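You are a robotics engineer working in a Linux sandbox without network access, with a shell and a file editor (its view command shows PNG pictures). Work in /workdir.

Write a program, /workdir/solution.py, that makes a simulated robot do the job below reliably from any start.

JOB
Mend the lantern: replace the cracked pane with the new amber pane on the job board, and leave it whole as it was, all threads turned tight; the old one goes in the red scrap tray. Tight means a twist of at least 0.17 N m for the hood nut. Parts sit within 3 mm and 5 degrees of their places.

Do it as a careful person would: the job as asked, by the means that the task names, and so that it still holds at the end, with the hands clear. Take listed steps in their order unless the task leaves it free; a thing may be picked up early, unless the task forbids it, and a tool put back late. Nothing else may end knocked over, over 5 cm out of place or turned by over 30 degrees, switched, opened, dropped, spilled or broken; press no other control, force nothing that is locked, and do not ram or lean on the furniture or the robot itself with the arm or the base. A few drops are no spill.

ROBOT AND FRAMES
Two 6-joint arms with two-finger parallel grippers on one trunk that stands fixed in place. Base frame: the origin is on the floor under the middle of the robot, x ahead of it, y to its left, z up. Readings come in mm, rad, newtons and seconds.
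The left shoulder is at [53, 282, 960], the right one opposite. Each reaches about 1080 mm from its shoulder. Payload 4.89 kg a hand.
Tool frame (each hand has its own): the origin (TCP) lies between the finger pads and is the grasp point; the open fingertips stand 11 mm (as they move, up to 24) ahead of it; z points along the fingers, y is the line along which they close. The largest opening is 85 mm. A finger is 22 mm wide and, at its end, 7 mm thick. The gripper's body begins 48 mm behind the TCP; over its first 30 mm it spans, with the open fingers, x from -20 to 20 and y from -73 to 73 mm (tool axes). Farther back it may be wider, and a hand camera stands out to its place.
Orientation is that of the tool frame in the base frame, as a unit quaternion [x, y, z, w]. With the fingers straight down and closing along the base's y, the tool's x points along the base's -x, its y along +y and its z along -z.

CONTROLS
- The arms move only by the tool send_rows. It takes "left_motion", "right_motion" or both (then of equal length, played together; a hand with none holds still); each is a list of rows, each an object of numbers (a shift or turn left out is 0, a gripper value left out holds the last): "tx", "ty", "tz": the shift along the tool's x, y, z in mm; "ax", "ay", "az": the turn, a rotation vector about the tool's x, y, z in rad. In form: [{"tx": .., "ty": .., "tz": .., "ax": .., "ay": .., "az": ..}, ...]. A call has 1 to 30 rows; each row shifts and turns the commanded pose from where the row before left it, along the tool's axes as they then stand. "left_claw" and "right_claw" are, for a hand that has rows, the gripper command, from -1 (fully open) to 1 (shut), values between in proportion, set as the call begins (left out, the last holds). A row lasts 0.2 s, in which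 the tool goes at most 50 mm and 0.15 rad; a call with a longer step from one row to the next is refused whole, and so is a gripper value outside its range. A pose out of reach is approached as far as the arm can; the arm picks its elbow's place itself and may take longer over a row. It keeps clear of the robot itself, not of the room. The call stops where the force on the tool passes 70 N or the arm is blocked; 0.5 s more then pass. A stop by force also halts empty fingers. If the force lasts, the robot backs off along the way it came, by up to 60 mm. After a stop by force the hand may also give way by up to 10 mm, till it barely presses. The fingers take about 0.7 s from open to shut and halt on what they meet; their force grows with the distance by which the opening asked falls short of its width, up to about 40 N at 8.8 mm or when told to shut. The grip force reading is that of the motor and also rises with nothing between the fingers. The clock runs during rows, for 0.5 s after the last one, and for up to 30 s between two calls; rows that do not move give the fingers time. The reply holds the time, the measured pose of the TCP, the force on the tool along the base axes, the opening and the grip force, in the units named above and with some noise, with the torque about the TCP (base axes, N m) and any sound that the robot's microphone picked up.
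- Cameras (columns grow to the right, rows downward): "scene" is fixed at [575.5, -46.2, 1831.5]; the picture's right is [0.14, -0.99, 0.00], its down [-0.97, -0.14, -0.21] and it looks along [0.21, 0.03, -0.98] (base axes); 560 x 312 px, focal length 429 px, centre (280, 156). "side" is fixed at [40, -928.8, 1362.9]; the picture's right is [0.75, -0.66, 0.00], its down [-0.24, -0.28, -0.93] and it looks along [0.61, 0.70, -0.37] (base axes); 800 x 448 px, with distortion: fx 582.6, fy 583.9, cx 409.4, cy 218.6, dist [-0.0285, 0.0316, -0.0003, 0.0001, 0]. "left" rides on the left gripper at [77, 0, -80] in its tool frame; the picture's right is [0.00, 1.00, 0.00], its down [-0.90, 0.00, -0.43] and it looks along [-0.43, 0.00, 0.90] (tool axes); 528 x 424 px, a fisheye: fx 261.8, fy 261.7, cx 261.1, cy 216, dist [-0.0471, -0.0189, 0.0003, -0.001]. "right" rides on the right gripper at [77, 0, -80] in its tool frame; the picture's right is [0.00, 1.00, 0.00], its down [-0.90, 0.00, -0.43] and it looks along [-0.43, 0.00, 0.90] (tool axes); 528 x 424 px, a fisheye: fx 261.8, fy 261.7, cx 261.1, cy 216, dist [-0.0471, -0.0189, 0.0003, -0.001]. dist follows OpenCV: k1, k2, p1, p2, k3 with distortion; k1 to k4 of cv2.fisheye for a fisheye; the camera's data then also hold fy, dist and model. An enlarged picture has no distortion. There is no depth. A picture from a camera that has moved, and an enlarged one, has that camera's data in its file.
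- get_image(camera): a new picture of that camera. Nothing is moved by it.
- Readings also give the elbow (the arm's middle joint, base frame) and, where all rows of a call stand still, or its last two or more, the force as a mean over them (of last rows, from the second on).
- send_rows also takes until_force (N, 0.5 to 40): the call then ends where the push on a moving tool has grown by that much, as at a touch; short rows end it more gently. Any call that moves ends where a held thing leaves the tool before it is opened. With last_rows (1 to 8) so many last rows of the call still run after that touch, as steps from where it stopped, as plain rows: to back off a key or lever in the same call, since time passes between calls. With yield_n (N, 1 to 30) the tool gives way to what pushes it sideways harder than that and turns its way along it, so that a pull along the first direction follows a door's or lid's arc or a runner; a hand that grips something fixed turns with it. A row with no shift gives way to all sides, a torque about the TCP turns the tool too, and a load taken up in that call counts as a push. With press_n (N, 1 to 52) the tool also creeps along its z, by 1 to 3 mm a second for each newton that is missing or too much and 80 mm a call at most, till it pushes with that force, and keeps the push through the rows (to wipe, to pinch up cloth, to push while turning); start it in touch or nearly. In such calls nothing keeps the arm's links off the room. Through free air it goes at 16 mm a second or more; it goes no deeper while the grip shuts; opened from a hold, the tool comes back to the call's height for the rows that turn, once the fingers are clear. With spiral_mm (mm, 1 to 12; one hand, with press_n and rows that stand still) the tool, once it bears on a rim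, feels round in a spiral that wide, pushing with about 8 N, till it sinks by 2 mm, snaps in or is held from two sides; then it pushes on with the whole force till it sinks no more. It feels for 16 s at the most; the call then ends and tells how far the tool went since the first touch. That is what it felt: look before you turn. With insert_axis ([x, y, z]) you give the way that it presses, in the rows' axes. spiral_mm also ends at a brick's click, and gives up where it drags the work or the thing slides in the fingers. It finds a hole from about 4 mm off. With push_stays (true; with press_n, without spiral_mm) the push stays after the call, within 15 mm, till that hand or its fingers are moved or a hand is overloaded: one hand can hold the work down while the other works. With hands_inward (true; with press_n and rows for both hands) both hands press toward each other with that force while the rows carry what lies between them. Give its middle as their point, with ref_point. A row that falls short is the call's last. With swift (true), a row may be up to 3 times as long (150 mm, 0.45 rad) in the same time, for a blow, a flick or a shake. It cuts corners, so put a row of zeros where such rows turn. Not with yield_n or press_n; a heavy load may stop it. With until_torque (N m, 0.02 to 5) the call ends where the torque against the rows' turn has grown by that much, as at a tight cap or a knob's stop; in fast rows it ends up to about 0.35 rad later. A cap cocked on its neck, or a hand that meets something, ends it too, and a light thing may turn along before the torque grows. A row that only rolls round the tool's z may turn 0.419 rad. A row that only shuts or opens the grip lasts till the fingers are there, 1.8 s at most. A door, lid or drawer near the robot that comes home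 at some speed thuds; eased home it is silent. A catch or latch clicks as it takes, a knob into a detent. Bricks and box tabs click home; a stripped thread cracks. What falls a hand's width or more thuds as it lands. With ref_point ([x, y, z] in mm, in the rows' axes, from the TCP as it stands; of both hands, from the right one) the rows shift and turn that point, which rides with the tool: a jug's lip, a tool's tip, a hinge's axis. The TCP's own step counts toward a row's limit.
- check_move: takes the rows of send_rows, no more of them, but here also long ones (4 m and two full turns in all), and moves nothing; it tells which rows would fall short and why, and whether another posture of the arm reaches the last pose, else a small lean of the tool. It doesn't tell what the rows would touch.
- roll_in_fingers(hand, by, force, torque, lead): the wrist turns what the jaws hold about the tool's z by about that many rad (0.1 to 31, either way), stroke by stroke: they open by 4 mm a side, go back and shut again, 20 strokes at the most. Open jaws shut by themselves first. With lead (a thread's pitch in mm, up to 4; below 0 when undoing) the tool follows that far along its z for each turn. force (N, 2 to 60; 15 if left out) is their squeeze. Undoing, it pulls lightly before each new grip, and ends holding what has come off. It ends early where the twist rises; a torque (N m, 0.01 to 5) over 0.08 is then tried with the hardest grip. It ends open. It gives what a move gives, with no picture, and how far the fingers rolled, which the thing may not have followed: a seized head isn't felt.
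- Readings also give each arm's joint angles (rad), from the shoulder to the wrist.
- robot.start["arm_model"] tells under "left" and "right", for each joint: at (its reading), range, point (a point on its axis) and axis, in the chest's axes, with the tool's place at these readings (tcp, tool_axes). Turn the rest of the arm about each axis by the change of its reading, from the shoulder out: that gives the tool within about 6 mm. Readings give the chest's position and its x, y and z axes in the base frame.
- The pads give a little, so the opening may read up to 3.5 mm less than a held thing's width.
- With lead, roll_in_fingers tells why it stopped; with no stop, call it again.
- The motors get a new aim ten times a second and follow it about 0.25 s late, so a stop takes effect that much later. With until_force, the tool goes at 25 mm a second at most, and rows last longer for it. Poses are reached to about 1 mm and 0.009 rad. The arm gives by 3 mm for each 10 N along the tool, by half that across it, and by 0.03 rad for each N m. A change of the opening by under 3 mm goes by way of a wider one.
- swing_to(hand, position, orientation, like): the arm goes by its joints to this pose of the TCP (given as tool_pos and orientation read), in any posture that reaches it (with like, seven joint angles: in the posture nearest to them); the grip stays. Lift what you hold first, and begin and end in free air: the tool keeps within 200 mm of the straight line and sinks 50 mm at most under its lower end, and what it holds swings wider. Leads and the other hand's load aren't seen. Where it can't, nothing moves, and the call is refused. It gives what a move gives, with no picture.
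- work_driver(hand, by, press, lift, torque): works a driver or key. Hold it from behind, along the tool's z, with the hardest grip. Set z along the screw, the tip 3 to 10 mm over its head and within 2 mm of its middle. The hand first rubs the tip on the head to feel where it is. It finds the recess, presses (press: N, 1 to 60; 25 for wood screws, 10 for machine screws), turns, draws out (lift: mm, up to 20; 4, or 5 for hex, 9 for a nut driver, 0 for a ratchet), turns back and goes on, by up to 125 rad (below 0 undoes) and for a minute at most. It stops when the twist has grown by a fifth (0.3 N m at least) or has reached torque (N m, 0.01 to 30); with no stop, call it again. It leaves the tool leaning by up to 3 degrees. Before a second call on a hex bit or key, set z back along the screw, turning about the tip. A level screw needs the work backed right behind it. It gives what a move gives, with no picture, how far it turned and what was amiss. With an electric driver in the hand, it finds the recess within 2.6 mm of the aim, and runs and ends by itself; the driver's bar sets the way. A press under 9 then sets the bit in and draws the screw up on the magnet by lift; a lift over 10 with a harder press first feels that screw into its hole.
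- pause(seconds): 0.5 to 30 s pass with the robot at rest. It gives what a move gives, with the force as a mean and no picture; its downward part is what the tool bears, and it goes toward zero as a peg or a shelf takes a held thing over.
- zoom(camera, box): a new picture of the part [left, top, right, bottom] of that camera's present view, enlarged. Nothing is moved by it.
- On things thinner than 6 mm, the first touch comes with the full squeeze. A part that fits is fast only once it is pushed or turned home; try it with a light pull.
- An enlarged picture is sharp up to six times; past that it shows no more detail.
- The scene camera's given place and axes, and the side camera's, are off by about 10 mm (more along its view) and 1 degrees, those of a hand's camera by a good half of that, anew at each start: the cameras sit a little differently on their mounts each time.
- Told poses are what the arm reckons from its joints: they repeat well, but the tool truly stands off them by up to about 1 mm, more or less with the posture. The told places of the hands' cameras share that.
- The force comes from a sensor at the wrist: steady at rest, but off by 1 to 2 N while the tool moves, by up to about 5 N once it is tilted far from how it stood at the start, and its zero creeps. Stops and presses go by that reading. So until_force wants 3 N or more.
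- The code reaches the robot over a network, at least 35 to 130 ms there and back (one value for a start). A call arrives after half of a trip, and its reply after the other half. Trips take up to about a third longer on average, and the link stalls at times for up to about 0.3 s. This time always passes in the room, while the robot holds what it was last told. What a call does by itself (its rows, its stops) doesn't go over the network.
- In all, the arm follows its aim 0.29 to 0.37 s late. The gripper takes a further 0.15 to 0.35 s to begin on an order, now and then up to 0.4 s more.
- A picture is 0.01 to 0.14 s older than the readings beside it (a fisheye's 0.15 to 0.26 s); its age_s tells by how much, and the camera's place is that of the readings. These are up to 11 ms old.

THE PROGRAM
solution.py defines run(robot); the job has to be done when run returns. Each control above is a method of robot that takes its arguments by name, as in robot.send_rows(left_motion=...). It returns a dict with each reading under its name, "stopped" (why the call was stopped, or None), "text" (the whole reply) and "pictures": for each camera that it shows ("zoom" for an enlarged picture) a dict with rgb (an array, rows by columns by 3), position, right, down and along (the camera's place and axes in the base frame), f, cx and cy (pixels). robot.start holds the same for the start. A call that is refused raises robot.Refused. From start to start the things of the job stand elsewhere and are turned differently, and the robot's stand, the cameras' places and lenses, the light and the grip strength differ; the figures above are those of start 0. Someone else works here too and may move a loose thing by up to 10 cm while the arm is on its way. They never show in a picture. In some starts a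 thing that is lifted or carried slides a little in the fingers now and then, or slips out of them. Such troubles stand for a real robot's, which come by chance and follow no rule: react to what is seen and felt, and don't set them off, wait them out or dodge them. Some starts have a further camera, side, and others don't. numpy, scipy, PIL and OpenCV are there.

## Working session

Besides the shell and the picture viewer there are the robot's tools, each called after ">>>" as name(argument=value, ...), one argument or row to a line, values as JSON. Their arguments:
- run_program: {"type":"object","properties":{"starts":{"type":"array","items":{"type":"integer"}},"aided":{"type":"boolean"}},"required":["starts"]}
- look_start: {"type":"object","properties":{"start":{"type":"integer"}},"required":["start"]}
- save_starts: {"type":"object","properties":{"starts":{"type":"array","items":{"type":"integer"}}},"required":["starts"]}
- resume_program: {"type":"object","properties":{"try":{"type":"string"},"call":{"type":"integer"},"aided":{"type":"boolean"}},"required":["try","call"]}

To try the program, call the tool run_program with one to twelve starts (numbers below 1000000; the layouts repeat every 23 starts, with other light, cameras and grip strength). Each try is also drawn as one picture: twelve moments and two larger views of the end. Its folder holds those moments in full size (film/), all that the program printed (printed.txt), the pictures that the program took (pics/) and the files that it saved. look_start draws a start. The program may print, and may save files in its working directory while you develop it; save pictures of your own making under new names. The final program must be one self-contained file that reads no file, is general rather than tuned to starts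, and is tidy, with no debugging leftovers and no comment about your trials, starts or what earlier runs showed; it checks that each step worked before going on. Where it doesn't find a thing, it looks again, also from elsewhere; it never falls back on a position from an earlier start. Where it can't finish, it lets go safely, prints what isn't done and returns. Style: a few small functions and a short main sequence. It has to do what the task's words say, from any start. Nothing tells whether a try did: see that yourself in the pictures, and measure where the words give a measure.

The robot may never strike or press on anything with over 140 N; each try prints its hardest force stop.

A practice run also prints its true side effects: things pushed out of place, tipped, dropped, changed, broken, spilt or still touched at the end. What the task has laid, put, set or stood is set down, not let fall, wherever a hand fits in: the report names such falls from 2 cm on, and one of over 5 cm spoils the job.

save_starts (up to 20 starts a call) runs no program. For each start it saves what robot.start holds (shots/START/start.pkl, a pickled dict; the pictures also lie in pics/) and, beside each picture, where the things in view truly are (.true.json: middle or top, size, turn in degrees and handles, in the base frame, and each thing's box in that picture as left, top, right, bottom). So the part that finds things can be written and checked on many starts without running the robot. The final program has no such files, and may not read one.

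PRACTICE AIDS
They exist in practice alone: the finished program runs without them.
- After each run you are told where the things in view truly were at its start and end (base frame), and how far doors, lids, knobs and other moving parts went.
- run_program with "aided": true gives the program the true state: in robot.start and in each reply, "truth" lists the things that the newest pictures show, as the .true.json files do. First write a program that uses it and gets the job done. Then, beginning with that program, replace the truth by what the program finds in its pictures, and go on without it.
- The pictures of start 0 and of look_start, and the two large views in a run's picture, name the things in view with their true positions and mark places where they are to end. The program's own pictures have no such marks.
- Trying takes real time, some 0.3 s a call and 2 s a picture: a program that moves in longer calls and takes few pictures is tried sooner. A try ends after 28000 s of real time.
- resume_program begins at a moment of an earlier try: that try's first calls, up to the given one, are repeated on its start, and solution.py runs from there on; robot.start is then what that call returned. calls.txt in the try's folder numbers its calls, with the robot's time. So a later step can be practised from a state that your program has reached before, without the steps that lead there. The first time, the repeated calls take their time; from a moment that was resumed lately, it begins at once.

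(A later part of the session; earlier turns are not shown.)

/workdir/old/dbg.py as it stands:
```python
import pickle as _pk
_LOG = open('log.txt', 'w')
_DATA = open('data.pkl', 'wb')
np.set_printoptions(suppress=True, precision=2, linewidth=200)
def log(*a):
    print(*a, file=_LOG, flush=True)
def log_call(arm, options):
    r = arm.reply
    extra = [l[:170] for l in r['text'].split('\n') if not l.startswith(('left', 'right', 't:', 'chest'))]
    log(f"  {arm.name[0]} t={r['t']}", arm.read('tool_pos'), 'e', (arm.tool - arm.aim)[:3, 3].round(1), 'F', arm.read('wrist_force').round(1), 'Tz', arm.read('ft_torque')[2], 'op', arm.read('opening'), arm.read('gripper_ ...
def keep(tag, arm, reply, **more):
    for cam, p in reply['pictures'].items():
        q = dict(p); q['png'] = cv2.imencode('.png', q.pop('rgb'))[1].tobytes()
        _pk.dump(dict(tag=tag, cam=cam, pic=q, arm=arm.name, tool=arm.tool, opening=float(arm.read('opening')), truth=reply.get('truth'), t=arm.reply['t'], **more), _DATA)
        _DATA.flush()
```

```bash
cd /workdir; cat src/c_vision.py src/d_arm.py
```

```text
# ---------------------------------------------------------------- pictures and fitting

Match = namedtuple('Match', 'points pixels normals weights score')


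def project(lens, camera, points):
    """Pixels as complex numbers: column + row * 1j."""
    p = apply(inv(camera), points)
    ray = (p[..., 0] + 1j * p[..., 1]) / np.maximum(p[..., 2], 1)
    if lens.get('model') == 'fisheye':
        angle = np.minimum(np.arctan(abs(ray)), 1.3)
        ray *= angle * np.polyval([*lens['dist'][::-1], 1], angle ** 2) / (abs(ray) + 1e-12)
    return ray * lens['f'] + lens['cx'] + 1j * lens['cy'] - (0.5 + 0.5j)


def sample(image, at):
    return cv2.remap(image, at.real.astype(np.float32), at.imag.astype(np.float32), cv2.INTER_LINEAR)


def across(field, at, normal):
    """Strength of the edges that run square to a normal."""
    e, twice = sample(field, at), normal * normal
    return e[..., 0] * twice.real + e[..., 1] * twice.imag


def best(fits):
    return max(fits, key=lambda fit: fit[1])


class Picture:
    """A picture, the pose of its camera, and the shapes that stand in its view."""

    def __init__(self, lens, camera, cover):
        self.lens, self.camera, self.eye, self.cover = lens, camera, camera[:3, 3], cover
        self.colours = np.log(cv2.GaussianBlur(lens['rgb'].astype(np.float32), (0, 0), 0.8) + 15)
        dy, dx = np.gradient(self.colours, axis=(0, 1))
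        self.edges = np.dstack([(dx * dx - dy * dy).sum(2), (2 * dx * dy).sum(2)])

    def project(self, points):
        return project(self.lens, self.camera, points)

    def scale(self, points):
        return self.lens['f'] / np.linalg.norm(points - self.eye, axis=-1)

    def shows(self, points):
        rows, columns = self.edges.shape[:2]
        off = self.project(points) - (columns + 1j * rows) / 2
        sideways = abs(off) if self.lens.get('model') == 'fisheye' else abs(off.real)
        return (sideways < columns / 2 - 5) & (abs(off.imag) < rows / 2 - 5) & ~self.cover.hides(self.eye, points)

    def tints(self, points):
        """Logarithms of red over green and of green over blue."""
        return -np.diff(sample(self.colours, self.project(np.reshape(points, (-1, 1, 3)))))[:, 0]

    def tinted(self, bounds):
        """Which pixels have a tint, or glare that may hide it."""
        return (cv2.inRange(-np.diff(self.colours), *bounds) > 0) | (self.lens['rgb'][..., 1] > 240)

    def share_of_tint(self, points, bounds):
        """How much of the picture's patch that some points span has a tint."""
        at, patch = self.project(points), np.zeros(self.edges.shape[:2], np.uint8)
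        cv2.fillConvexPoly(patch, cv2.convexHull(np.column_stack([at.real, at.imag]).astype(np.int32)), 1)
        return (patch & self.tinted(bounds)).sum() / (patch.sum() + 1)

    def keep_tint(self, bounds):
        self.edges *= cv2.dilate(self.tinted(bounds).astype(np.uint8), np.ones((7, 7)))[..., None]

    def blot_out_cover(self):
        """Wipes out the edges that known things account for."""
        edges = self.cover.edges[self.shows(self.cover.points)]
        ends = self.project(edges[:, :1] + edges[:, 1:] * [[-2], [2]])
        for (a, b), scale in zip(ends, self.scale(edges[:, 0])):
            cv2.line(self.edges, (round(a.real), round(a.imag)), (round(b.real), round(b.imag)), (0, 0), int(3 + 2 * scale))

    def lines(self, edges, shift=0):
        """Pixels of edge points, and the edges' normals in the picture."""
        at = self.project(edges[:, 0] + shift)
        along = self.project(edges[:, 0] + edges[:, 1] + shift) - at
        return at, 1j * along / (abs(along) + 1e-9)

    def match(self, shape, reach):
        """For the visible edge points: the nearest clear edge in the picture and how well it agrees (0 to 1)."""
        own = shape.edges[~shape.hides(self.eye, shape.points)]
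        edges = own[self.shows(own[:, 0])]
        if len(edges) < 8:
            return None
        at, normal = self.lines(edges)
        scale = self.scale(edges[:, 0])
        width = np.maximum(reach * scale, 0.8)[:, None]
        offsets = np.arange(-np.ceil(2.5 * width.max()) - 1, np.ceil(2.5 * width.max()) + 1.1, 0.5)
        strength = np.sqrt(np.maximum(across(self.edges, at[:, None] + normal[:, None] * offsets, normal[:, None]), 0))
        before, here, after = strength[:, :-4], strength[:, 2:-2], strength[:, 4:]
        peak = offsets[2:-2] + 0.5 * (after - before) / np.maximum(2 * here - before - after, 1e-6)
        is_peak = (here >= strength[:, 1:-3]) & (here >= strength[:, 3:-1]) & (here > np.maximum(before, after))
        agree = is_peak * here ** 2 / (here ** 2 + 0.04 ** 2) * np.exp(-0.5 * (peak / width) ** 2)
        nearest = np.arange(len(at)), agree.argmax(1)
        _, cell, crowd = np.unique(np.round(at / (3 * scale.mean())), return_inverse=True, return_counts=True)
        score = np.average(agree[nearest], weights=1 / crowd[cell]) * min(1, len(edges) / (0.6 * len(own)))
        return Match(edges[:, 0], at + normal * peak[nearest], normal / scale, agree[nearest], score)

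    def fit(self, shape, guess, doubt, axes=None, reaches=(3, 2, 1.4, 1, 0.7, 0.5, 0.35, 0.35)):
        """The pose near a guess that lays a shape's edges on the picture's, and its score.

        The doubt in the guess is three shifts and three turns, along and about the base's axes or given ones.
        """
        axes = pose(guess[:3, 3]) if axes is None else axes

        def moved(x):
            return axes @ pose(*(x * doubt).reshape(2, 3)) @ inv(axes) @ guess

        def errors(x):
            return ((self.project(apply(moved(x), points)) - found.pixels) * found.normals.conj()).real * weights

        x = np.zeros(6)
        for reach in reaches:
            found = self.match(shape.at(moved(x)), reach)
            if found is None:
                return guess, 0.0
            points, weights = apply(inv(moved(x)), found.points), np.sqrt(found.weights) / (2 * reach)
            error = errors(x)
            slopes = np.array([errors(x + step) - error for step in 0.01 * np.eye(6)]) / 0.01
            x -= np.linalg.solve(slopes @ slopes.T + np.eye(6), slopes @ error + x)
        return moved(x), found.score

    def search(self, shape, guess, extent, turns, step):
        """The poses, shifted and turned on the level from a guess, whose edges agree best with the picture."""
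        xs, ys = (np.arange(-(e // step), e // step + 1) * step for e in extent)
        shifts = np.stack(np.meshgrid(xs, ys, 0, indexing='ij'), -1).reshape(-1, 1, 3)
        field = self.edges / (np.linalg.norm(self.edges, axis=2, keepdims=True) + 0.05 ** 2)
        field = cv2.GaussianBlur(field, (0, 0), 0.35 * step * self.scale(guess[:3, 3]))
        poses = [pose(guess[:3, 3], (0, 0, a)) @ pose(-guess[:3, 3]) @ guess for a in turns]
        scores = []
        for T in poses:
            placed = shape.at(T)
            edges = placed.edges[~placed.hides(self.eye, placed.points)]
            edges = edges[::len(edges) // 80 + 1]
            scores.append(np.concatenate([across(field, *self.lines(edges, some)).mean(1)
                                          for some in np.array_split(shifts, len(shifts) // 2000 + 1)]))
        turn, top = np.argmax(scores, 0), np.max(scores, 0).reshape(len(xs), len(ys))
        peaks = np.flatnonzero(top == cv2.dilate(top, np.ones((5, 5))))
        return [pose(shifts[k, 0]) @ poses[turn[k]] for k in peaks[np.argsort(-top.flat[peaks])[:4]]]


# ---------------------------------------------------------------- the arms

class Arm:
    """One arm, its camera (pose in the tool), and the part it holds (hold: pose in the tool)."""

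    def __init__(self, robot, name):
        self.robot, self.name, self.reply = robot, name, robot.start
        self.side = 1 if name == 'left' else -1
        self.shoulder = np.add(robot.start['chest position'], (60, 420 * self.side, 0))
        self.lens = robot.start['pictures'][name]
        axes = Rotation.from_matrix(np.column_stack([self.lens[key] for key in ('right', 'down', 'along')]))
        self.camera = self.told_camera = inv(self.tool) @ pose(self.lens['position'], axes.as_rotvec())
        self.aim = self.tool
        self.part = self.hold = None

    def read(self, key):
        return np.array(self.reply[f'{self.name}_{key}'], float)

    @property
    def tool(self):
        return pose(self.read('tool_pos'), Rotation.from_quat(self.read('orientation')).as_rotvec())

    def heading(self, point):
        """Direction of the arm's plane when its wrist is over a point."""
        x, y = (point - self.shoulder)[:2]
        return np.arctan2(y, x) + self.side * np.arcsin(134 / max(134, np.hypot(x, y)))

    def roll(self, T):
        return yaw_of(spin(-self.heading(T[:3, 3])) @ T)

    def spare_reach(self, T):
        """By how many mm the arm is short of being stretched at a tool pose."""
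        wrist = apply(T, (0, 0, -242))
        plane = spin(self.heading(wrist))
        link = np.cross(T[:3, 2], plane[:3, 1])
        x, _, z = apply(inv(plane), wrist - 100 * link / np.linalg.norm(link) - self.shoulder)
        return 817 - np.hypot(x, z)

    def strain(self, T):
        """How awkward a tool pose is."""
        tilt = np.arccos(np.clip(-T[2, 2], -1, 1))
        if tilt > 60 * DEG or abs(self.roll(T)) > 140 * DEG or self.spare_reach(T) < 10:
            return np.inf
        return abs(self.roll(T) + 0.1 * self.side) + 2 * tilt - self.spare_reach(T) / 1000

    def picture(self, points=None, margin=0):
        """The camera's whole view, or enlarged about some points with a margin in mm."""
        if points is None:
            return self.robot.get_image(camera=self.name)['pictures'][self.name]
        around = points[:, None] + margin * np.vstack([np.eye(3), -np.eye(3)])
        at = project(self.lens, self.tool @ self.camera, around)
        size = np.array(self.lens['rgb'].shape[1::-1])
        low = np.clip((at.real.min(), at.imag.min()), (40, 0), size - (80, 40))
        high = np.clip((at.real.max(), at.imag.max()), low + 40, size - (40, 0))
        return self.robot.zoom(camera=self.name, box=[int(edge) for edge in (*low, *high)])['pictures']['zoom']

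    def row_to(self, T):
        step = inv(self.aim) @ T
        shift, turn = step[:3, 3].round(1), rotvec(step).round(3)
        if abs(shift).max() < 0.15 and abs(turn).max() < 0.0015:
            shift, turn = np.zeros(3), np.zeros(3)
        self.aim = self.aim @ pose(shift, turn)
        return dict(zip(('tx', 'ty', 'tz', 'ax', 'ay', 'az'), map(float, (*shift, *turn))))

    def follow(self, poses, opening=None, still=0, **options):
        """Goes through tool poses; tells whether the robot stopped on the way."""
        poses = poses + poses[-1:] * still
        if opening is not None:
            options[f'{self.name}_claw'] = 1 - opening / 42.5
        for first in range(0, len(poses), 30):
            rows = [self.row_to(T) for T in poses[first:first + 30]]
            self.reply = self.robot.send_rows(**{f'{self.name}_motion': rows}, **options)
            if self.reply['stopped']:
                self.aim = self.tool
                break
        if self.part and self.read('opening') < self.part.width / 2:
            part, self.part = self.part, None
            part.fell_at = self.tool
            raise Trouble(f'the {part.name} slipped out of the fingers')
        return bool(self.reply['stopped'])

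    def move(self, *corners, **options):
        step = 25 if self.part else 45
        poses = [T for a, b in zip((self.aim, *corners), corners) for T in line(a, b, step) + [b]]
        if self.follow(poses, **options):
            raise Trouble(f'the {self.name} arm was stopped: {self.reply["stopped"]}')

    def settle(self, T, **options):
        """Goes to a pose in free air, and once more by what it missed it."""
        self.move(T, still=1, **options)
        if distance(self.tool, T) > 0.5:
            self.aim = self.tool
            self.move(T, still=1)

    def feel(self, T, force=4, step=5):
        """Goes slowly to a pose; tells whether the hand met something."""
        return self.follow(line(self.aim, T, step), until_force=force)

    def grip(self, part):
        self.follow([self.aim], opening=0)
        if abs(self.read('opening') - part.width) > 2.5:
            raise Trouble(f'the fingers missed the {part.name}')

    def release(self, opening):
        self.part = None
        self.follow([self.aim], opening, still=1)
        self.aim = self.tool
```

```bash
cd /workdir; cat src/e_bench.py
```

```text
# ---------------------------------------------------------------- the things on the bench

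RESTING = np.array((3, 3, 0.1, 0.001, 0.001, 0.05))
LEVEL = np.array((10, 10, 15, 0.002, 0.002, 0.1))
TUMBLED = np.array((10, 10, 15, 0.2, 0.2, 0.2))
UNCALIBRATED = np.array((10, 10, 20, 0.02, 0.02, 0.1))
IN_HAND = np.array((1, 1, 4, 0.01, 0.01, 0.01))
ROUGH, FINE = (4, 4, 3, 3, 2, 2, 1.4, 1, 0.7, 0.5), (0.35, 0.35)
BRASS, AMBER, RED = ((0.05, 0.45), (0.4, 1.3)), ((0.35, 0.5), (0.8, 2.5)), ((0.55, -0.1), (1.3, 0.35))
VIEWPOINTS = ((0, 220), (-130, 0), (0, -220), (-60, -350), (-60, 350))
NEAR_TURNS, ALL_TURNS = np.arange(-12, 13, 4) * DEG, np.arange(-90, 90, 6) * DEG

Way = namedtuple('Way', 'arm grip start goal')


@dataclass(eq=False)
class Part:
    name: str
    shape: Shape
    twins: list                 # own poses in which it looks and works the same
    enough: float               # the least score of a true fit
    tint: tuple = None          # bounds of its colour, where that tells it from the rest
    rests: tuple = (pose(),)    # the ways it can lie, the right one first
    grips: list = ()            # tool poses in its own frame
    width: float = 0            # between the fingers
    seat: np.ndarray = None     # its place in the lantern
    depth: float = 0            # how far it slides into its seat
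    parking: tuple = None       # where to put it by, from the lantern, and how much room it takes
    pose: np.ndarray = None
    fell_at: np.ndarray = None


def grips(point, yaws, leans):
    return [hand_pose(point, yaw * DEG, lean * DEG) for yaw in yaws for lean in leans]


def make_nut(name, seat, parking):
    rests = (pose(), pose((-9, 0, 12.2)) @ pitch(90 * DEG), pose((0, 0, 14)) @ pitch(180 * DEG))
    holds = grips((0, 0, 9), [0], (0, 15, -15, 25, -25, 35, -35, 55, -55, 90, -90, 180)) + grips((-5.5, 0, 9), [0], [-145])
    return Part(name, NUT, spins(24), 0.6, BRASS, rests, holds, 24.5, seat, 5, parking)


def make_pane(name, rest):
    holds = grips((0, 0, 90), [90], (0, 5, 10, 15, 20, 25, 30))
    return Part(name, PANE, spins(2), 0.45, AMBER, (rest,), holds, 4, SLOTS[0], 116)


def make_keeper():
    flip = pose((0, 0, 10), np.pi * np.sqrt((0.5, 0.5, 0)))
    holds = [T @ grip for T in spins(4)[:2] for grip in grips((0, 50, 7.5), (0, 180), (0, 15, -15, 30, -30))]
    return Part('keeper', KEEPER, [T @ side for T in spins(2) for side in (pose(), flip)], 0.5, BRASS, grips=holds, width=20,
                seat=pose((0, 0, 132)), depth=19, parking=(-118, 150, 68))


def make_hood():
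    return Part('hood', HOOD, spins(2), 0.5, grips=grips((0, 0, 43), (0, 45, 90, 135), (10, 20, 30, -15, -30)), width=23.5,
                seat=pose((0, 0, 142)), depth=9, parking=(-118, 315, 72))


class Bench:
    """What is known of the things on the bench, and the ways to look at them and to reach them."""

    def __init__(self, robot):
        self.arms = [Arm(robot, 'left'), Arm(robot, 'right')]
        self.arm = self.arms[1]
        self.lantern = Part('lantern', FRAME + copies(PANE, SLOTS[1:]), spins(2), 0.5)
        self.tray = Part('scrap tray', TRAY, spins(2), 0.45, RED)
        self.nuts = [make_nut('near nut', STUDS[0], (-130, 30, 32)), make_nut('far nut', STUDS[1], (-115, -130, 32))]
        self.hood, self.keeper = make_hood(), make_keeper()
        self.old, self.new = make_pane('cracked pane', pose((0, 0, 2)) @ pitch(90 * DEG)), make_pane('new pane', pose())
        self.mounted = [self.old, self.keeper, self.hood, *self.nuts]
        self.things = [self.lantern, self.tray, self.new, *self.mounted]
        self.board = None

    def shape_of(self, part):
        return sum((p.shape.at(p.seat) for p in self.mounted if part is self.lantern), part.shape)

    def others(self, part):
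        skipped = [part, *self.mounted] if part is self.lantern else [part]
        return sum((p.shape.at(p.pose) for p in self.things if p not in skipped and p.pose is not None), Shape())

    def put(self, part, T):
        part.pose, part.fell_at = T, None
        for inner in self.mounted if part is self.lantern else []:
            self.put(inner, T @ inner.seat)

    # -- moving

    def over(self, T, part=None, hold=None):
        """A tool pose raised till the fingers, and a part in them, would pass over everything."""
        hand = gripper(0) if hold is None else gripper(0) + part.shape.at(hold)
        ceiling = self.others(part).points[:, 2].max(initial=0) + 15
        return lifted(T, max(0, ceiling - hand.heights(T)[0]))

    def travel(self, arm, T, opening=None):
        """Up, across and warily down to a pose; the other arm steps aside."""
        if arm is not self.arm:
            self.rest()
            self.arm = arm
        load = (arm.part, arm.hold) if arm.part else ()
        up, above, roll = self.over(arm.aim, *load), self.over(T, *load), arm.roll(T) - arm.roll(arm.aim)
        halfway = arc(up, up[:3, 3], roll / 2)[-1:] if abs(roll) > 120 * DEG else []
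        arm.move(up, *halfway, above, still=1, opening=opening)
        if distance(above, T) > 1 and arm.follow(line(above, T, 12), still=2, until_force=8):
            raise Trouble(f'the {arm.name} hand met something on its way down')

    def rest(self):
        self.travel(self.arm, hand_pose(self.arm.shoulder + (480, -80 * self.arm.side, 100), 0))

    def clears(self, part, T):
        """Whether the hand can come straight down to a pose."""
        things = self.others(part) + block(4000, 4000, 0, self.board - 3)
        hands = ((gripper(part.width + 16) + WRIST).at(lifted(T, rise)) for rise in (0, 30, 60, 100, 140))
        return not any(things.contains(hand.points) or hand.contains(things.points) for hand in hands)

    def easiest(self, arm, part, places, grip):
        """The least strain with which an arm holds a part at one of some places: strain, place and twin."""
        ways = [(arm.strain(T @ twin @ grip), T, twin) for T in places for twin in part.twins]
        for strain, T, twin in sorted((way for way in ways if way[0] < np.inf), key=lambda way: way[0]):
            tool = grasp(part, T @ twin, grip)
            in_reach = arm.spare_reach(self.over(tool, part, inv(grip))) > 10
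            if in_reach and distance(tool, T @ twin @ grip) < 9 and self.clears(part, tool):
                return strain, T, twin
        return np.inf, None, None

    def plan(self, part, start, goals):
        """The easiest way to carry a part from a pose to one of some goals, or None."""
        least, way = np.inf, None
        for arm in self.arms:
            for grip in part.grips:
                first, _, before = self.easiest(arm, part, [start], grip)
                second, goal, after = self.easiest(arm, part, goals if first < least else [], grip)
                if first + second < least:
                    least, way = first + second, Way(arm, after @ grip, start @ before @ inv(after), goal)
        return way

    # -- looking

    def view(self, point, arm=None):
        """Takes a camera over a point, or as near to that as an arm reaches."""
        arms = [arm] if arm else sorted(self.arms, key=lambda a: a is not self.arm)
        for back in range(30, 600, 40):
            for arm in arms:
                for lean in np.arange(0, 21, 5) * DEG:
                    T = self.over(hand_pose((point[0] - back, point[1], self.board + 230), 0, lean))
                    if arm.spare_reach(T) > 15:
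                        return self.travel(arm, T, 85)
        raise Trouble('no arm reaches a place to look from')

    def look(self, part, points=None, margin=0):
        arm = self.arm
        hand = gripper(round(float(arm.read('opening')))).at(arm.tool)
        return Picture(arm.picture(points, margin), arm.tool @ arm.camera, hand + self.others(part))

    def sight(self, part, slack=0):
        """Fits a resting part where it is thought to be; tells whether it is there."""
        T, score = self.look(part, apply(part.pose, part.shape.points), 8).fit(part.shape, part.pose, RESTING)
        if score < part.enough - slack:
            return False
        self.put(part, T)
        return True

    def sight_held(self):
        """Measures how the held part sits in the fingers."""
        arm, part = self.arm, self.arm.part
        picture = self.look(part, apply(arm.tool @ arm.hold, part.shape.points), 8)
        guesses = (arm.tool @ pose((0, 0, slide)) @ arm.hold for slide in (0, 4, 8))
        T, score = best(picture.fit(part.shape, T, IN_HAND, arm.tool @ pose((0, 0, GRIP_AHEAD))) for T in guesses)
        if score > part.enough:
            arm.hold = inv(arm.tool) @ T

    def sight_stud(self, seat):
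        """Where the nut of a stud is to sit."""
        guess = self.lantern.pose @ seat
        picture = self.look(self.arm.part, guess[None, :3, 3], 16)
        shape = stud(apply(inv(guess), picture.eye))
        near = picture.search(shape, guess, (6, 6), [0], 1)[:2]
        T, score = best(picture.fit(shape, T, RESTING * (1, 1, 1, 1, 1, 0.01), reaches=(1, 0.7, 0.5, 0.35, 0.25)) for T in [guess, *near])
        return (T if score > 0.5 else guess)[:3, 3]

    def sight_studs(self):
        """Sharpens the lantern's pose by its two studs."""
        a, b = (self.sight_stud(seat) for seat in STUDS)
        self.put(self.lantern, pose((*(a + b)[:2] / 2, self.board), (0, 0, np.arctan2(*(b - a)[1::-1]) + 45 * DEG)))

    def identify(self, part, guess):
        """Fits a part near a guess, in any of the ways it may lie; tells whether it is there."""
        shape = self.shape_of(part)
        picture = self.look(part, apply(guess, shape.points), 20)
        picture.blot_out_cover()
        if part in self.nuts:
            ground = pose((*apply(guess, (0, 0, 9))[:2], shape.heights(guess)[0]))
            starts = zip((ground @ rest for rest in part.rests), ([0], 2 * ALL_TURNS, [0]))
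        else:
            starts = [(guess, NEAR_TURNS)]
        guesses = [T for start, turns in starts for T in picture.search(shape, start, (15, 15), turns, 3)[:2]]
        level, tumbled = (best(picture.fit(shape, T, doubt, reaches=ROUGH + FINE) for T in guesses) for doubt in (LEVEL, TUMBLED))
        T, score = tumbled if part.parking and tumbled[1] > level[1] + 0.1 else level
        if self.board and T is level[0]:
            afloat = min(T[2, 3], shape.heights(T)[0]) - self.board
            if afloat < 7 or part.seat is None:
                T, score = picture.fit(shape, lifted(T, -afloat), RESTING)
        if score < part.enough or part.tint and picture.share_of_tint(apply(T, shape.points), part.tint) < 0.15:
            return False
        self.put(part, T)
        return True

    def hunt(self, part, levels):
        """Searches the camera's whole view for a part that stands at one of some heights."""
        shape, picture = self.shape_of(part), self.look(part)
        picture.blot_out_cover()
        if part.tint:
            picture.keep_tint(part.tint)
        turns = [0] if part in self.nuts else ALL_TURNS
        middle = picture.eye[:2] + (100, 0)
        guesses = [T for z in levels for T in picture.search(shape, pose((*middle, z)) @ part.rests[0], (220, 300), turns, 5)]
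        fits = [(T, picture.fit(shape, T, LEVEL, reaches=ROUGH)[1]) for T in guesses]
        return any(self.identify(part, T) for T, score in sorted(fits, key=lambda fit: -fit[1])[:4] if score > 0.2)

    def search_round(self, part):
        """Hunts for a part from one viewpoint after another."""
        first = [] if part.fell_at is None else [part.fell_at[:3, 3]]
        around = [self.lantern.pose[:3, 3] + (x, y * self.arm.side, 0) for x, y in VIEWPOINTS]
        for point in first + around:
            self.view(point)
            if self.hunt(part, [self.board, self.board + 140] if part.parking else [self.board]):
                return
        raise Trouble(f'cannot find the {part.name}')

    def locate(self, part, arm=None):
        """Looks for a part where it is thought to be, and if it is not there, all round."""
        if part in self.mounted:
            self.locate(self.lantern)
            if self.sight(part) and distance(part.pose, self.lantern.pose @ part.seat) < 3:
                return
            self.mounted.remove(part)
        if part.pose is not None:
            self.view(part.pose[:3, 3], arm)
            if self.identify(part, part.pose):
                return
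        self.search_round(part)

    def free_spots(self, part):
        """Patches of bare board with room for a part, the nearest to its parking place first."""
        x, y, room = part.parking
        wish = pose((x, y, 0)) @ pose(self.lantern.pose[:3, 3])
        self.view(wish[:3, 3] + (60, 0, 0))
        picture = self.look(part)
        grid = np.stack(np.meshgrid(*[np.arange(-300, 301, 4)] * 2, 0), -1)[:, :, 0]
        points = apply(wish, grid).reshape(-1, 3)
        seen, tints = picture.shows(points), picture.tints(points)
        wood = np.median(tints[seen & (np.linalg.norm(points - self.lantern.pose[:3, 3], axis=1) < 180)], 0)
        bare = (seen & (np.linalg.norm(tints - wood, axis=1) < 0.13)).reshape(grid.shape[:2])
        roomy = cv2.erode(cv2.medianBlur(bare.astype(np.uint8), 3), np.ones((room // 4 * 2 + 1,) * 2), borderValue=0) > 0
        spots = []
        for offset in sorted(grid[roomy], key=np.linalg.norm):
            if len(spots) < 6 and all(np.linalg.norm(offset - spot) > 25 for spot in spots):
                spots.append(offset)
        if not spots:
            raise Trouble(f'no room for the {part.name} on the board')
        return [wish @ pose(spot) for spot in spots]


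def grasp(part, T, grip):
    """The tool pose of a grip, raised so that the fingertips clear what the part stands on."""
    return lifted(T @ grip, max(0, part.shape.heights(T)[0] + 1.5 - gripper(0).heights(T @ grip)[0]))
```

```bash
cd /workdir; cat src/f_job.py src/dbg.py
```

```text
# ---------------------------------------------------------------- getting to know the bench

def find_lantern(bench):
    """Finds the closed lantern roughly, on a bench of unknown height."""
    arm, closed = bench.arms[0], Part('lantern', CLOSED, spins(2), 0.45)
    for part in bench.things:
        part.pose = None
    for x, y in ((720, 60), (650, 300), (600, -100)):
        bench.travel(arm, hand_pose((x, y, 1090), 0), 85)
        if bench.hunt(closed, range(680, 860, 30)):
            return bench.put(bench.lantern, closed.pose)
    raise Trouble('cannot find the lantern')


def calibrate(bench, arm):
    """Finds how the camera truly sits on a hand, from views of the lantern with the hand turned three ways."""
    corners = np.array([(x, y, 146) for x in (-60, 60) for y in (-60, 60)])
    rough, views = bench.lantern.pose, []

    def solved(x):
        return arm.told_camera @ pose(x[:3], x[3:6] / 100), rough @ pose((*x[6:8], 0), (0, 0, x[8] / 100))

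    def errors(x):
        camera, lantern = solved(x)
        misses = [apply(tool @ camera, seen) - apply(lantern, corners) for tool, seen in views]
        return np.r_[np.ravel(misses), x[:3] / 50, x[3:6] / 5]

    for x, y, z, yaw in ((-105, 60, 335, 0), (-85, 30, 250, 0), (-85, 30, 250, 80), (-85, 30, 250, -80)):
        bench.travel(arm, hand_pose(rough[:3, 3] + (x, y * arm.side, z), yaw * DEG), 85)
        picture = bench.look(bench.lantern, apply(bench.lantern.pose, CLOSED.points), 35)
        guesses = [picture.search(CLOSED, lifted(bench.lantern.pose, z), (30, 30), NEAR_TURNS, 3)[0] for z in (-12, 0, 12)]
        T, score = best(picture.fit(CLOSED, T, UNCALIBRATED, pose(apply(T, (0, 0, 146))), ROUGH) for T in guesses)
        views.append((arm.tool, apply(inv(picture.camera) @ T, corners)))
        solution = least_squares(errors, np.zeros(9))
        if score < 0.5 or abs(solution.fun).max() > 4:
            raise Trouble(f'the {arm.name} camera does not make out the lantern')
        arm.camera, lantern = solved(solution.x)
        bench.put(bench.lantern, lantern)


def touch_height(bench, arm):
    """Settles the lantern's height, and with it the camera's, by a light touch on a nut."""
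    top = max((apply(nut.pose, (0, 0, 14)) for nut in bench.nuts), key=lambda p: arm.spare_reach(hand_pose(p, 0)))
    bench.travel(arm, hand_pose(top + (0, 0, 50), 0), 0)
    if not arm.feel(hand_pose(top - (0, 0, 35), 0), 3, 2):
        raise Trouble('the nut is not where it was seen')
    error = apply(arm.tool, (0, 0, 23.5))[2] - top[2]
    arm.settle(lifted(arm.aim, 40))
    arm.camera = pose((0, 0, -error)) @ arm.camera
    bench.put(bench.lantern, lifted(bench.lantern.pose, error))
    bench.board = bench.lantern.pose[2, 3]


def shows_crack(bench, slot):
    """Whether a pane has thin pale lines on it."""
    T = bench.lantern.pose @ slot
    view = hand_pose(apply(T, (-65, 0, 175)), np.clip(yaw_of(T), -70 * DEG, 70 * DEG), 28 * DEG)
    bench.travel(min(bench.arms, key=lambda arm: arm.strain(view)), view, 85)
    picture = bench.look(bench.lantern)
    face = np.stack(np.meshgrid(0, np.arange(-34, 34, 0.5), np.arange(12, 100, 0.5)), -1)[:, 0]
    blue = sample(picture.colours, picture.project(apply(T, face)))[..., 2]
    return np.percentile(cv2.morphologyEx(blue, cv2.MORPH_TOPHAT, np.ones((9, 9))), 97) > 0.25


def survey(bench):
    find_lantern(bench)
    calibrate(bench, bench.arms[0])
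    touch_height(bench, bench.arms[0])
    bench.locate(bench.new)
    calibrate(bench, bench.arms[1])
    *near, rear = sorted(SLOTS, key=lambda slot: (bench.lantern.pose @ slot)[0, 3])
    bench.old.seat = bench.new.seat = next((slot for slot in near if shows_crack(bench, slot)), rear)
    bench.lantern.shape = FRAME + copies(PANE, [slot for slot in SLOTS if slot is not bench.old.seat])
    bench.put(bench.lantern, bench.lantern.pose)
    bench.locate(bench.tray)
    return True


# ---------------------------------------------------------------- taking and placing

OFFSETS = [pose((x, y, 0)) for x, y in ((0, 0), (0, 0), (1, 0), (-1, 0), (0, 1), (0, -1), (1, 1), (-1, -1), (1, -1), (-1, 1))]


def reach_round(bench, arm, part, grip):
    """Takes a close look at a part and brings the open fingers round it."""
    def above(clearance):
        T = grasp(part, part.pose, grip)
        return lifted(T, part.shape.heights(part.pose)[1] + clearance - gripper(0).heights(T)[0])

    bench.travel(arm, above(40), part.width + 16)
    if not bench.sight(part, 0.2):
        raise Trouble(f'the {part.name} is no longer where it was')
    arm.settle(above(8))
    T = grasp(part, part.pose, grip)
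    if arm.feel(T):
        if distance(arm.tool, T) > 5:
            raise Trouble(f'the fingers bumped into something at the {part.name}')
        arm.move(lifted(arm.aim, 2))


def lift_out(bench, arm, part, height, force, step):
    """Lifts a gripped part, unless it is stuck."""
    low, arm.part = arm.aim, part
    if part in bench.mounted:
        bench.mounted.remove(part)
    if arm.feel(lifted(low, height), force, step):
        arm.move(low)
        arm.release(part.width + 16)
        raise Trouble(f'the {part.name} is stuck')


def take(bench, part, way):
    """Picks a part up as planned."""
    if way is None:
        raise Trouble(f'no hand can get at the {part.name}')
    arm, part.pose = way.arm, way.start
    reach_round(bench, arm, part, way.grip)
    arm.hold = inv(arm.tool) @ part.pose
    arm.grip(part)
    lift_out(bench, arm, part, 25, 8, 5)


def lower(bench, goal):
    """Carries the held part over a goal and lowers it till it bears."""
    arm = bench.arm
    bench.travel(arm, lifted(goal, 16) @ inv(arm.hold))
    if not arm.feel(lifted(goal, -20) @ inv(arm.hold), 3, 2.5):
        raise Trouble(f'nothing bears the {arm.part.name}')


def set_down(bench, goal):
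    part = bench.arm.part
    lower(bench, goal)
    bench.arm.release(part.width + 16)
    bench.put(part, goal)


def way_to_park(bench, part, spots):
    """The plan to set a part down right way up, or else in a way from which it can be righted."""
    goals = None
    for rest in part.rests:
        places = [spot @ T @ rest for spot in spots for T in spins(4)]
        goals = places if goals is None else [T for T in places if bench.plan(part, T, goals)]
        if way := bench.plan(part, part.pose, goals[:4]) or bench.plan(part, part.pose, goals[4:]):
            return way


def park(bench, part):
    """Puts a part by on the board."""
    spots = bench.free_spots(part)
    if on_stud(bench, part):
        arm = unscrew(bench, part)
        set_down(bench, spots[0] @ spin(arm.heading(spots[0][:3, 3])))
    else:
        way = way_to_park(bench, part, spots)
        take(bench, part, way)
        set_down(bench, way.goal)


def scrap(bench, pane):
    """Stands a pane aslant at one end of the tray and lets its top edge down on a finger."""
    slant = 30 * DEG
    bench.locate(bench.tray)
    feet = [bench.tray.pose @ T @ pose((-75, 0, 5)) for T in spins(4)[1::2]]
    way = bench.plan(pane, pane.pose, [foot @ pitch(slant) for foot in feet])
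    take(bench, pane, way)
    lower(bench, way.goal)
    arm, foot, path = way.arm, way.goal @ pitch(-slant), []
    arm.release(40)
    bench.put(pane, foot @ pose((0, 0, 1)) @ pitch(90 * DEG))
    for angle in np.linspace(slant + 9 * DEG, 86 * DEG, 20):
        edge = apply(pitch(angle), (0, 0, 115))
        point = edge + apply(pitch(slant), (-21, 0, 21.5 - min(28, (edge[2] - 8) / np.cos(slant))))
        path.append(pose(apply(foot, point), rotvec(arm.aim)))
    arm.follow(path, until_force=5)
    arm.feel(arm.aim @ pose((0, 0, -12)), 4, 3)


def fit_in(bench, part):
    """Sets a part into its seat, feeling round a little where it catches."""
    way = bench.plan(part, part.pose, [bench.lantern.pose @ part.seat])
    if way is None and part.parking:
        return park(bench, part)
    bench.locate(bench.lantern, way and way.arm)
    bench.sight_studs()
    take(bench, part, way)
    arm, seat = way.arm, bench.lantern.pose @ part.seat
    bench.travel(arm, lifted(seat, part.depth + 14) @ inv(arm.hold))
    for offset in OFFSETS:
        bench.sight_held()
        T = offset @ seat @ inv(arm.hold)
        arm.settle(lifted(T, part.depth + 5))
        touched = arm.feel(lifted(T, part.depth - 8), 4, 2) or arm.feel(lifted(T, -8), 5)
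        if touched and distance(arm.tool, T) < min(part.depth / 2, 8):
            arm.release(part.width + 20)
            bench.mounted.append(part)
            return bench.put(part, seat)
        arm.move(lifted(T, part.depth + 12), still=1)
    raise Trouble(f'the {part.name} does not go into its seat')


# ---------------------------------------------------------------- the nuts

PITCH = 1.0
Stroke = namedtuple('Stroke', 'arm grip yaw half step')


def on_stud(bench, part):
    return part in bench.nuts and min(distance(part.pose, bench.lantern.pose @ seat) for seat in STUDS) < 9


def stroke_at(bench, foot):
    """How to turn a nut there: the arm, its grip, its yaw at mid stroke, half the stroke and a row's share of it."""
    arm = max(bench.arms, key=lambda a: a.spare_reach(hand_pose(foot, 0)) - 5 * a.side)
    for lean, half in np.array([(0, 150), (12, 65), (16, 60), (22, 50), (28, 40)]) * DEG:
        grip = hand_pose((0, 0, 7.8 + 11 * np.sin(lean)), 0, lean)
        yaw = arm.heading(foot) - (0.15 * arm.side if lean else 0)
        poses = [pose(foot + (0, 0, z), (0, 0, yaw + turn)) @ grip for z, turn in ((14, -half), (14, half), (62, 0))]
        if min(map(arm.spare_reach, poses)) > 10:
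            return Stroke(arm, grip, yaw, half, 0.28 if lean else 0.41)
    raise Trouble('a nut is out of reach')


def turn(stroke, axis, to, rise=0, opening=None, **options):
    """Swings the hand about a thread's axis, to an angle from mid stroke; a rise of None follows the thread."""
    arm = stroke.arm
    angle = to - yaw_of(spin(-stroke.yaw) @ arm.aim)
    rise = PITCH * angle / (2 * np.pi) if rise is None else rise
    step = 0.28 if 'until_torque' in options else stroke.step
    return arm.follow([arm.aim] + arc(arm.aim, axis, angle, rise, step), opening, swift=True, **options)


def follows_pull(arm):
    """Pulls lightly at the gripped nut; if the thread holds it, goes back."""
    low, height = arm.aim, arm.tool[2, 3]
    arm.move(lifted(low, 3), still=1)
    if arm.tool[2, 3] - height > 1.4:
        return True
    arm.follow([low])
    return False


def unscrew(bench, nut):
    """Turns a nut off its stud; gives the arm that then holds it."""
    stroke = stroke_at(bench, nut.pose[:3, 3])
    arm = stroke.arm
    nut.pose = pose(nut.pose[:3, 3], (0, 0, stroke.yaw))
    reach_round(bench, arm, nut, stroke.grip)
    axis = nut.pose[:3, 3]
    for _ in range(int(8 * np.pi / stroke.half)):
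        turn(stroke, axis, -stroke.half, opening=34)
        turn(stroke, axis, stroke.half, None, opening=0, still=1)
        if follows_pull(arm):
            arm.hold = inv(stroke.grip)
            lift_out(bench, arm, nut, 10, 4, 2)
            turn(stroke, axis, 0, 10)
            return arm
    raise Trouble(f'the {nut.name} does not come off')


def start_thread(bench, stroke, nut):
    """Sets the held nut on its stud and turns it till the thread holds; gives the thread's axis."""
    arm = stroke.arm

    def hand(foot, height, angle):
        return pose(foot + (0, 0, height), (0, 0, stroke.yaw + angle)) @ inv(arm.hold)

    foot = (bench.lantern.pose @ nut.seat)[:3, 3]
    bench.travel(arm, hand(foot, 45, 0))
    turn(stroke, foot, stroke.half, -15, still=2)
    for offset in OFFSETS:
        bench.sight_held()
        foot = apply(offset, bench.sight_stud(nut.seat))
        arm.settle(hand(foot, 10, stroke.half))
        arm.feel(hand(foot, -2, stroke.half), 3, 1.5)
        arm.move(lifted(arm.aim, -1))
        turn(stroke, foot, -stroke.half, None, still=2)
        if not follows_pull(arm):
            arm.part = None
            return foot
        lift_out(bench, arm, nut, 10, 4, 2)
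        turn(stroke, foot, stroke.half, 15, still=2)
    raise Trouble(f'the thread of the {nut.name} does not catch')


def tighten(stroke, axis, nut):
    """Turns a seated nut on in small steps; gives the twist that the last steps took."""
    arm = stroke.arm

    def twist():
        return arm.read('ft_torque')[2] + np.cross(arm.tool[:3, 3] - axis, arm.read('wrist_force'))[2] / 1000

    arm.release(34)
    turn(stroke, axis, 0.3)
    arm.settle(pose(axis, (0, 0, stroke.yaw + 0.3)) @ stroke.grip)
    zero, twists = twist(), [0, 0]
    arm.grip(nut)
    while len(twists) < 18 and np.mean(twists[-3:]) < 0.25:
        arm.follow(arc(arm.aim, axis, -0.04))
        twists.append(twist() - zero)
    arm.release(34)
    return np.mean(twists[-3:])


def screw_on(bench, nut):
    bench.locate(bench.lantern)
    stroke = stroke_at(bench, (bench.lantern.pose @ nut.seat)[:3, 3])
    _, _, twin = bench.easiest(stroke.arm, nut, [nut.pose], stroke.grip)
    if twin is None or on_stud(bench, nut):
        return park(bench, nut)
    take(bench, nut, Way(stroke.arm, stroke.grip, nut.pose @ twin, None))
    axis = start_thread(bench, stroke, nut)
    bench.put(nut, pose(axis))
    for _ in range(int(8 * np.pi / stroke.half)):
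        turn(stroke, axis, stroke.half, opening=34)
        seated = turn(stroke, axis, -stroke.half, None, opening=0, until_torque=0.12)
        if seated and tighten(stroke, axis, nut) > 0.22:
            return bench.mounted.append(nut)
    raise Trouble(f'the {nut.name} does not get tight')


# ---------------------------------------------------------------- the job

def is_off(bench, part):
    low, high = part.shape.heights(pose())
    return part.shape.heights(part.pose)[1] < bench.board + high - low + 16


def is_scrapped(bench, pane):
    return bool((abs(apply(inv(bench.tray.pose) @ pane.pose, PANE.points) - (0, 0, 15)) < (76, 86, 17)).all())


def is_on(bench, part):
    return part in bench.mounted


def let_go(bench):
    """Puts a held part back where it came from, opens the fingers and lifts the hand clear."""
    arm = bench.arm
    try:
        if arm.part:
            set_down(bench, arm.part.pose)
    except Trouble as trouble:
        print(trouble)
    arm.release(min(85, arm.read('opening') + 12))
    arm.follow(line(arm.aim, bench.over(arm.aim), 12), until_force=15)


def work_on(bench, part, work, done):
    """Looks afresh at a part; tells whether it is done, and if not, has a go at it."""
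    bench.locate(part)
    if done(bench, part):
        return True
    work(bench, part)


def persist(bench, step, *details):
    """Repeats a step till it tells of success."""
    for _ in range(9):
        try:
            if step(bench, *details):
                return
        except Trouble as trouble:
            print(trouble)
            let_go(bench)
    raise Trouble('giving up')


def run(robot):
    bench = Bench(robot)
    near, far = bench.nuts
    steps = ([(part, park, is_off) for part in (far, near, bench.hood, bench.keeper)] + [(bench.old, scrap, is_scrapped)]
             + [(part, fit_in, is_on) for part in (bench.new, bench.keeper, bench.hood)]
             + [(nut, screw_on, is_on) for nut in (near, far)])
    try:
        persist(bench, survey)
        while steps:
            persist(bench, work_on, *steps[0])
            steps.pop(0)
        bench.rest()
        print('The lantern is mended.')
    except (Trouble, robot.Refused) as trouble:
        let_go(bench)
        print(f'{trouble}; not done:', ', '.join(f'{work.__name__} {part.name}' for part, work, _ in steps))


# ======== debug hooks
import pickle as _pk, time as _time, traceback as _tb
_LOG = open('log.txt', 'w'); _DATA = open('data.pkl', 'wb'); _S = dict(n=0, truth=None, bench=None)
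np.set_printoptions(suppress=True, precision=2, linewidth=200)
def log(*a): print(*a, file=_LOG, flush=True)
def _show(T): return None if T is None else np.r_[T[:3, 3], rotvec(T) / DEG].round(1)
_TN = {'near nut': 'hood nut', 'far nut': 'hood nut', 'hood': 'lantern hood', 'keeper': 'brass keeper', 'cracked pane': 'cracked pane', 'new pane': 'amber pane', 'scrap tray': 'red scrap tray'}
def _err(part, T):
    ts = [t for t in _S['truth'] or [] if t['name'] == _TN.get(part.name)]
    if not ts or T is None: return ''
    P = apply(T, part.shape.points); c = (P.min(0) + P.max(0)) / 2
    t = min(ts, key=lambda t: np.linalg.norm(np.array(t.get('centre', t.get('top'))) - c))
    return f"err {(c - t.get('centre', t.get('top'))).round(1)} tyaw {t['yaw']} tilt {t.get('tilt')}"
def _wrap(owner, name, after, before=None):
    f = owner[name] if isinstance(owner, dict) else getattr(owner, name)
    def g(*a, **k):
        if before: before(*a, **k)
        r = f(*a, **k)
        if after: after(r, *a, **k)
        return r
    g.__name__ = name
    if isinstance(owner, dict): owner[name] = g
    else: setattr(owner, name, g)
class _Robot:
    def __init__(self, r): self.r, self.start, self.Refused = r, r.start, r.Refused
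    def send_rows(self, **k):
        r = self.r.send_rows(**k); n = 'left' if 'left_motion' in k else 'right'
        extra = [l[:110] for l in r['text'].split('\n') if not l.startswith(('left', 'right', 't:', 'chest'))]
        log(f"    {n[0]} t={r['t']} n={len(k[n + '_motion'])}", r[n + '_tool_pos'], 'F', r[n + '_wrist_force'], 'Tz', r[n + '_ft_torque'][2], 'op', r[n + '_opening'],
            {q[-6:]: round(float(v), 2) for q, v in k.items() if 'motion' not in q} or '', extra or '')
        return r
    def _pic(self, r):
        _S['truth'] = r.get('truth'); _S['n'] += 1; _S['scores'] = []
        b = _S['bench']; arm = b.arm
        q = dict(next(iter(r['pictures'].values()))); q['png'] = cv2.imencode('.png', q.pop('rgb'))[1].tobytes()
        tag = '/'.join(f.name for f in _tb.extract_stack()[-14:-2] if f.name not in ('g', 'picture', 'look', '<genexpr>', 'run', 'persist', '_run'))[-60:]
        _pk.dump(dict(n=_S['n'], tag=tag, pic=q, arm=arm.name, tool=arm.tool, camera=arm.camera, opening=float(arm.read('opening')), truth=r.get('truth'), t=arm.reply['t'], board=b.board,
                      poses={p.name: p.pose for p in b.things}, mounted=[p.name for p in b.mounted], held=arm.part and arm.part.name, hold=arm.hold), _DATA); _DATA.flush()
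        return r
    def get_image(self, **k): return self._pic(self.r.get_image(**k))
    def zoom(self, **k): return self._pic(self.r.zoom(**k))
def _sc(): return f"#{_S['n']} " + ' '.join(f'{s:.2f}' for s in sorted(_S['scores'])[::-1][:4])
_G = globals()
_wrap(Picture, 'fit', lambda r, *a, **k: _S['scores'].append(r[1]))
_wrap(Picture, 'share_of_tint', lambda r, *a: log('  (tint', round(r, 2)))
_wrap(Bench, '__init__', lambda r, b, *a: _S.update(bench=b))
_wrap(Bench, 'sight', lambda r, b, p, *a: log('  sight', p.name, r, _sc(), _show(p.pose), _err(p, p.pose)))
_wrap(Bench, 'identify', lambda r, b, p, g: log('  identify', p.name, r, _sc(), _show(g), '->', _show(p.pose), _err(p, p.pose) if r else ''), lambda *a: log('  (hunt', _sc()))
_wrap(Bench, 'hunt', lambda r, b, p, *a: log('  hunt', p.name, r, _sc()))
_wrap(Bench, 'sight_held', lambda r, b: log('  held', b.arm.part.name, _sc(), _show(b.arm.hold @ inv(_S['hold'])), _err(b.arm.part, b.arm.tool @ b.arm.hold)), lambda b: _S.update(hold=b.arm.hold))
_wrap(Bench, 'sight_stud', lambda r, b, seat: log('  stud', _sc(), r, (r - (b.lantern.pose @ seat)[:3, 3]).round(1)))
_wrap(Bench, 'free_spots', lambda r, b, p: log('  spot', p.name, _S['n'], (r[0] - b.lantern.pose)[:3, 3].round(0)))
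_wrap(Bench, 'plan', lambda r, b, p, s, g: s is p.pose and log('  plan', p.name, r and (r.arm.name, *[(round(yaw_of(T @ r.grip) / DEG), round(np.arccos(min(1, -(T @ r.grip)[2, 2])) / DEG)) for T in (r.start, r.goal)], _show(r.goal))))
_wrap(_G, 'least_squares', lambda r, *a: log('  cal', _sc(), abs(r.fun).max().round(2)))
_wrap(_G, 'calibrate', lambda r, b, arm: log('  calibrated', arm.name, _show(inv(arm.told_camera) @ arm.camera), _show(b.lantern.pose), _err(b.hood, b.hood.pose)), lambda b, arm: _S.update(cam=arm.camera))
_wrap(_G, 'touch_height', lambda r, b, arm: log('  board', b.board))
_wrap(_G, 'shows_crack', lambda r, *a: log('  crack', r))
_wrap(_G, 'stroke_at', lambda r, *a: log('  stroke', r.arm.name, round(r.yaw / DEG), round(r.half / DEG)))
_wrap(_G, 'follows_pull', lambda r, *a: log('  pull', r))
_wrap(_G, 'tighten', lambda r, *a: (log('  twist', r), print('twist', round(r, 2))))
_wrap(_G, 'persist', None, lambda b, s, p=None, w=None, d=None: log('==', (w or s).__name__, p and p.name))
_wrap(Trouble, '__init__', lambda r, e, m: log('TROUBLE', m))
_run = run
def run(robot):
    try: _run(_Robot(robot))
    except Exception: log(_tb.format_exc()); raise
    finally: print('t', _S['bench'].arm.reply['t'], 'pics', _S['n'], 'cpu', round(_time.process_time()))
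```

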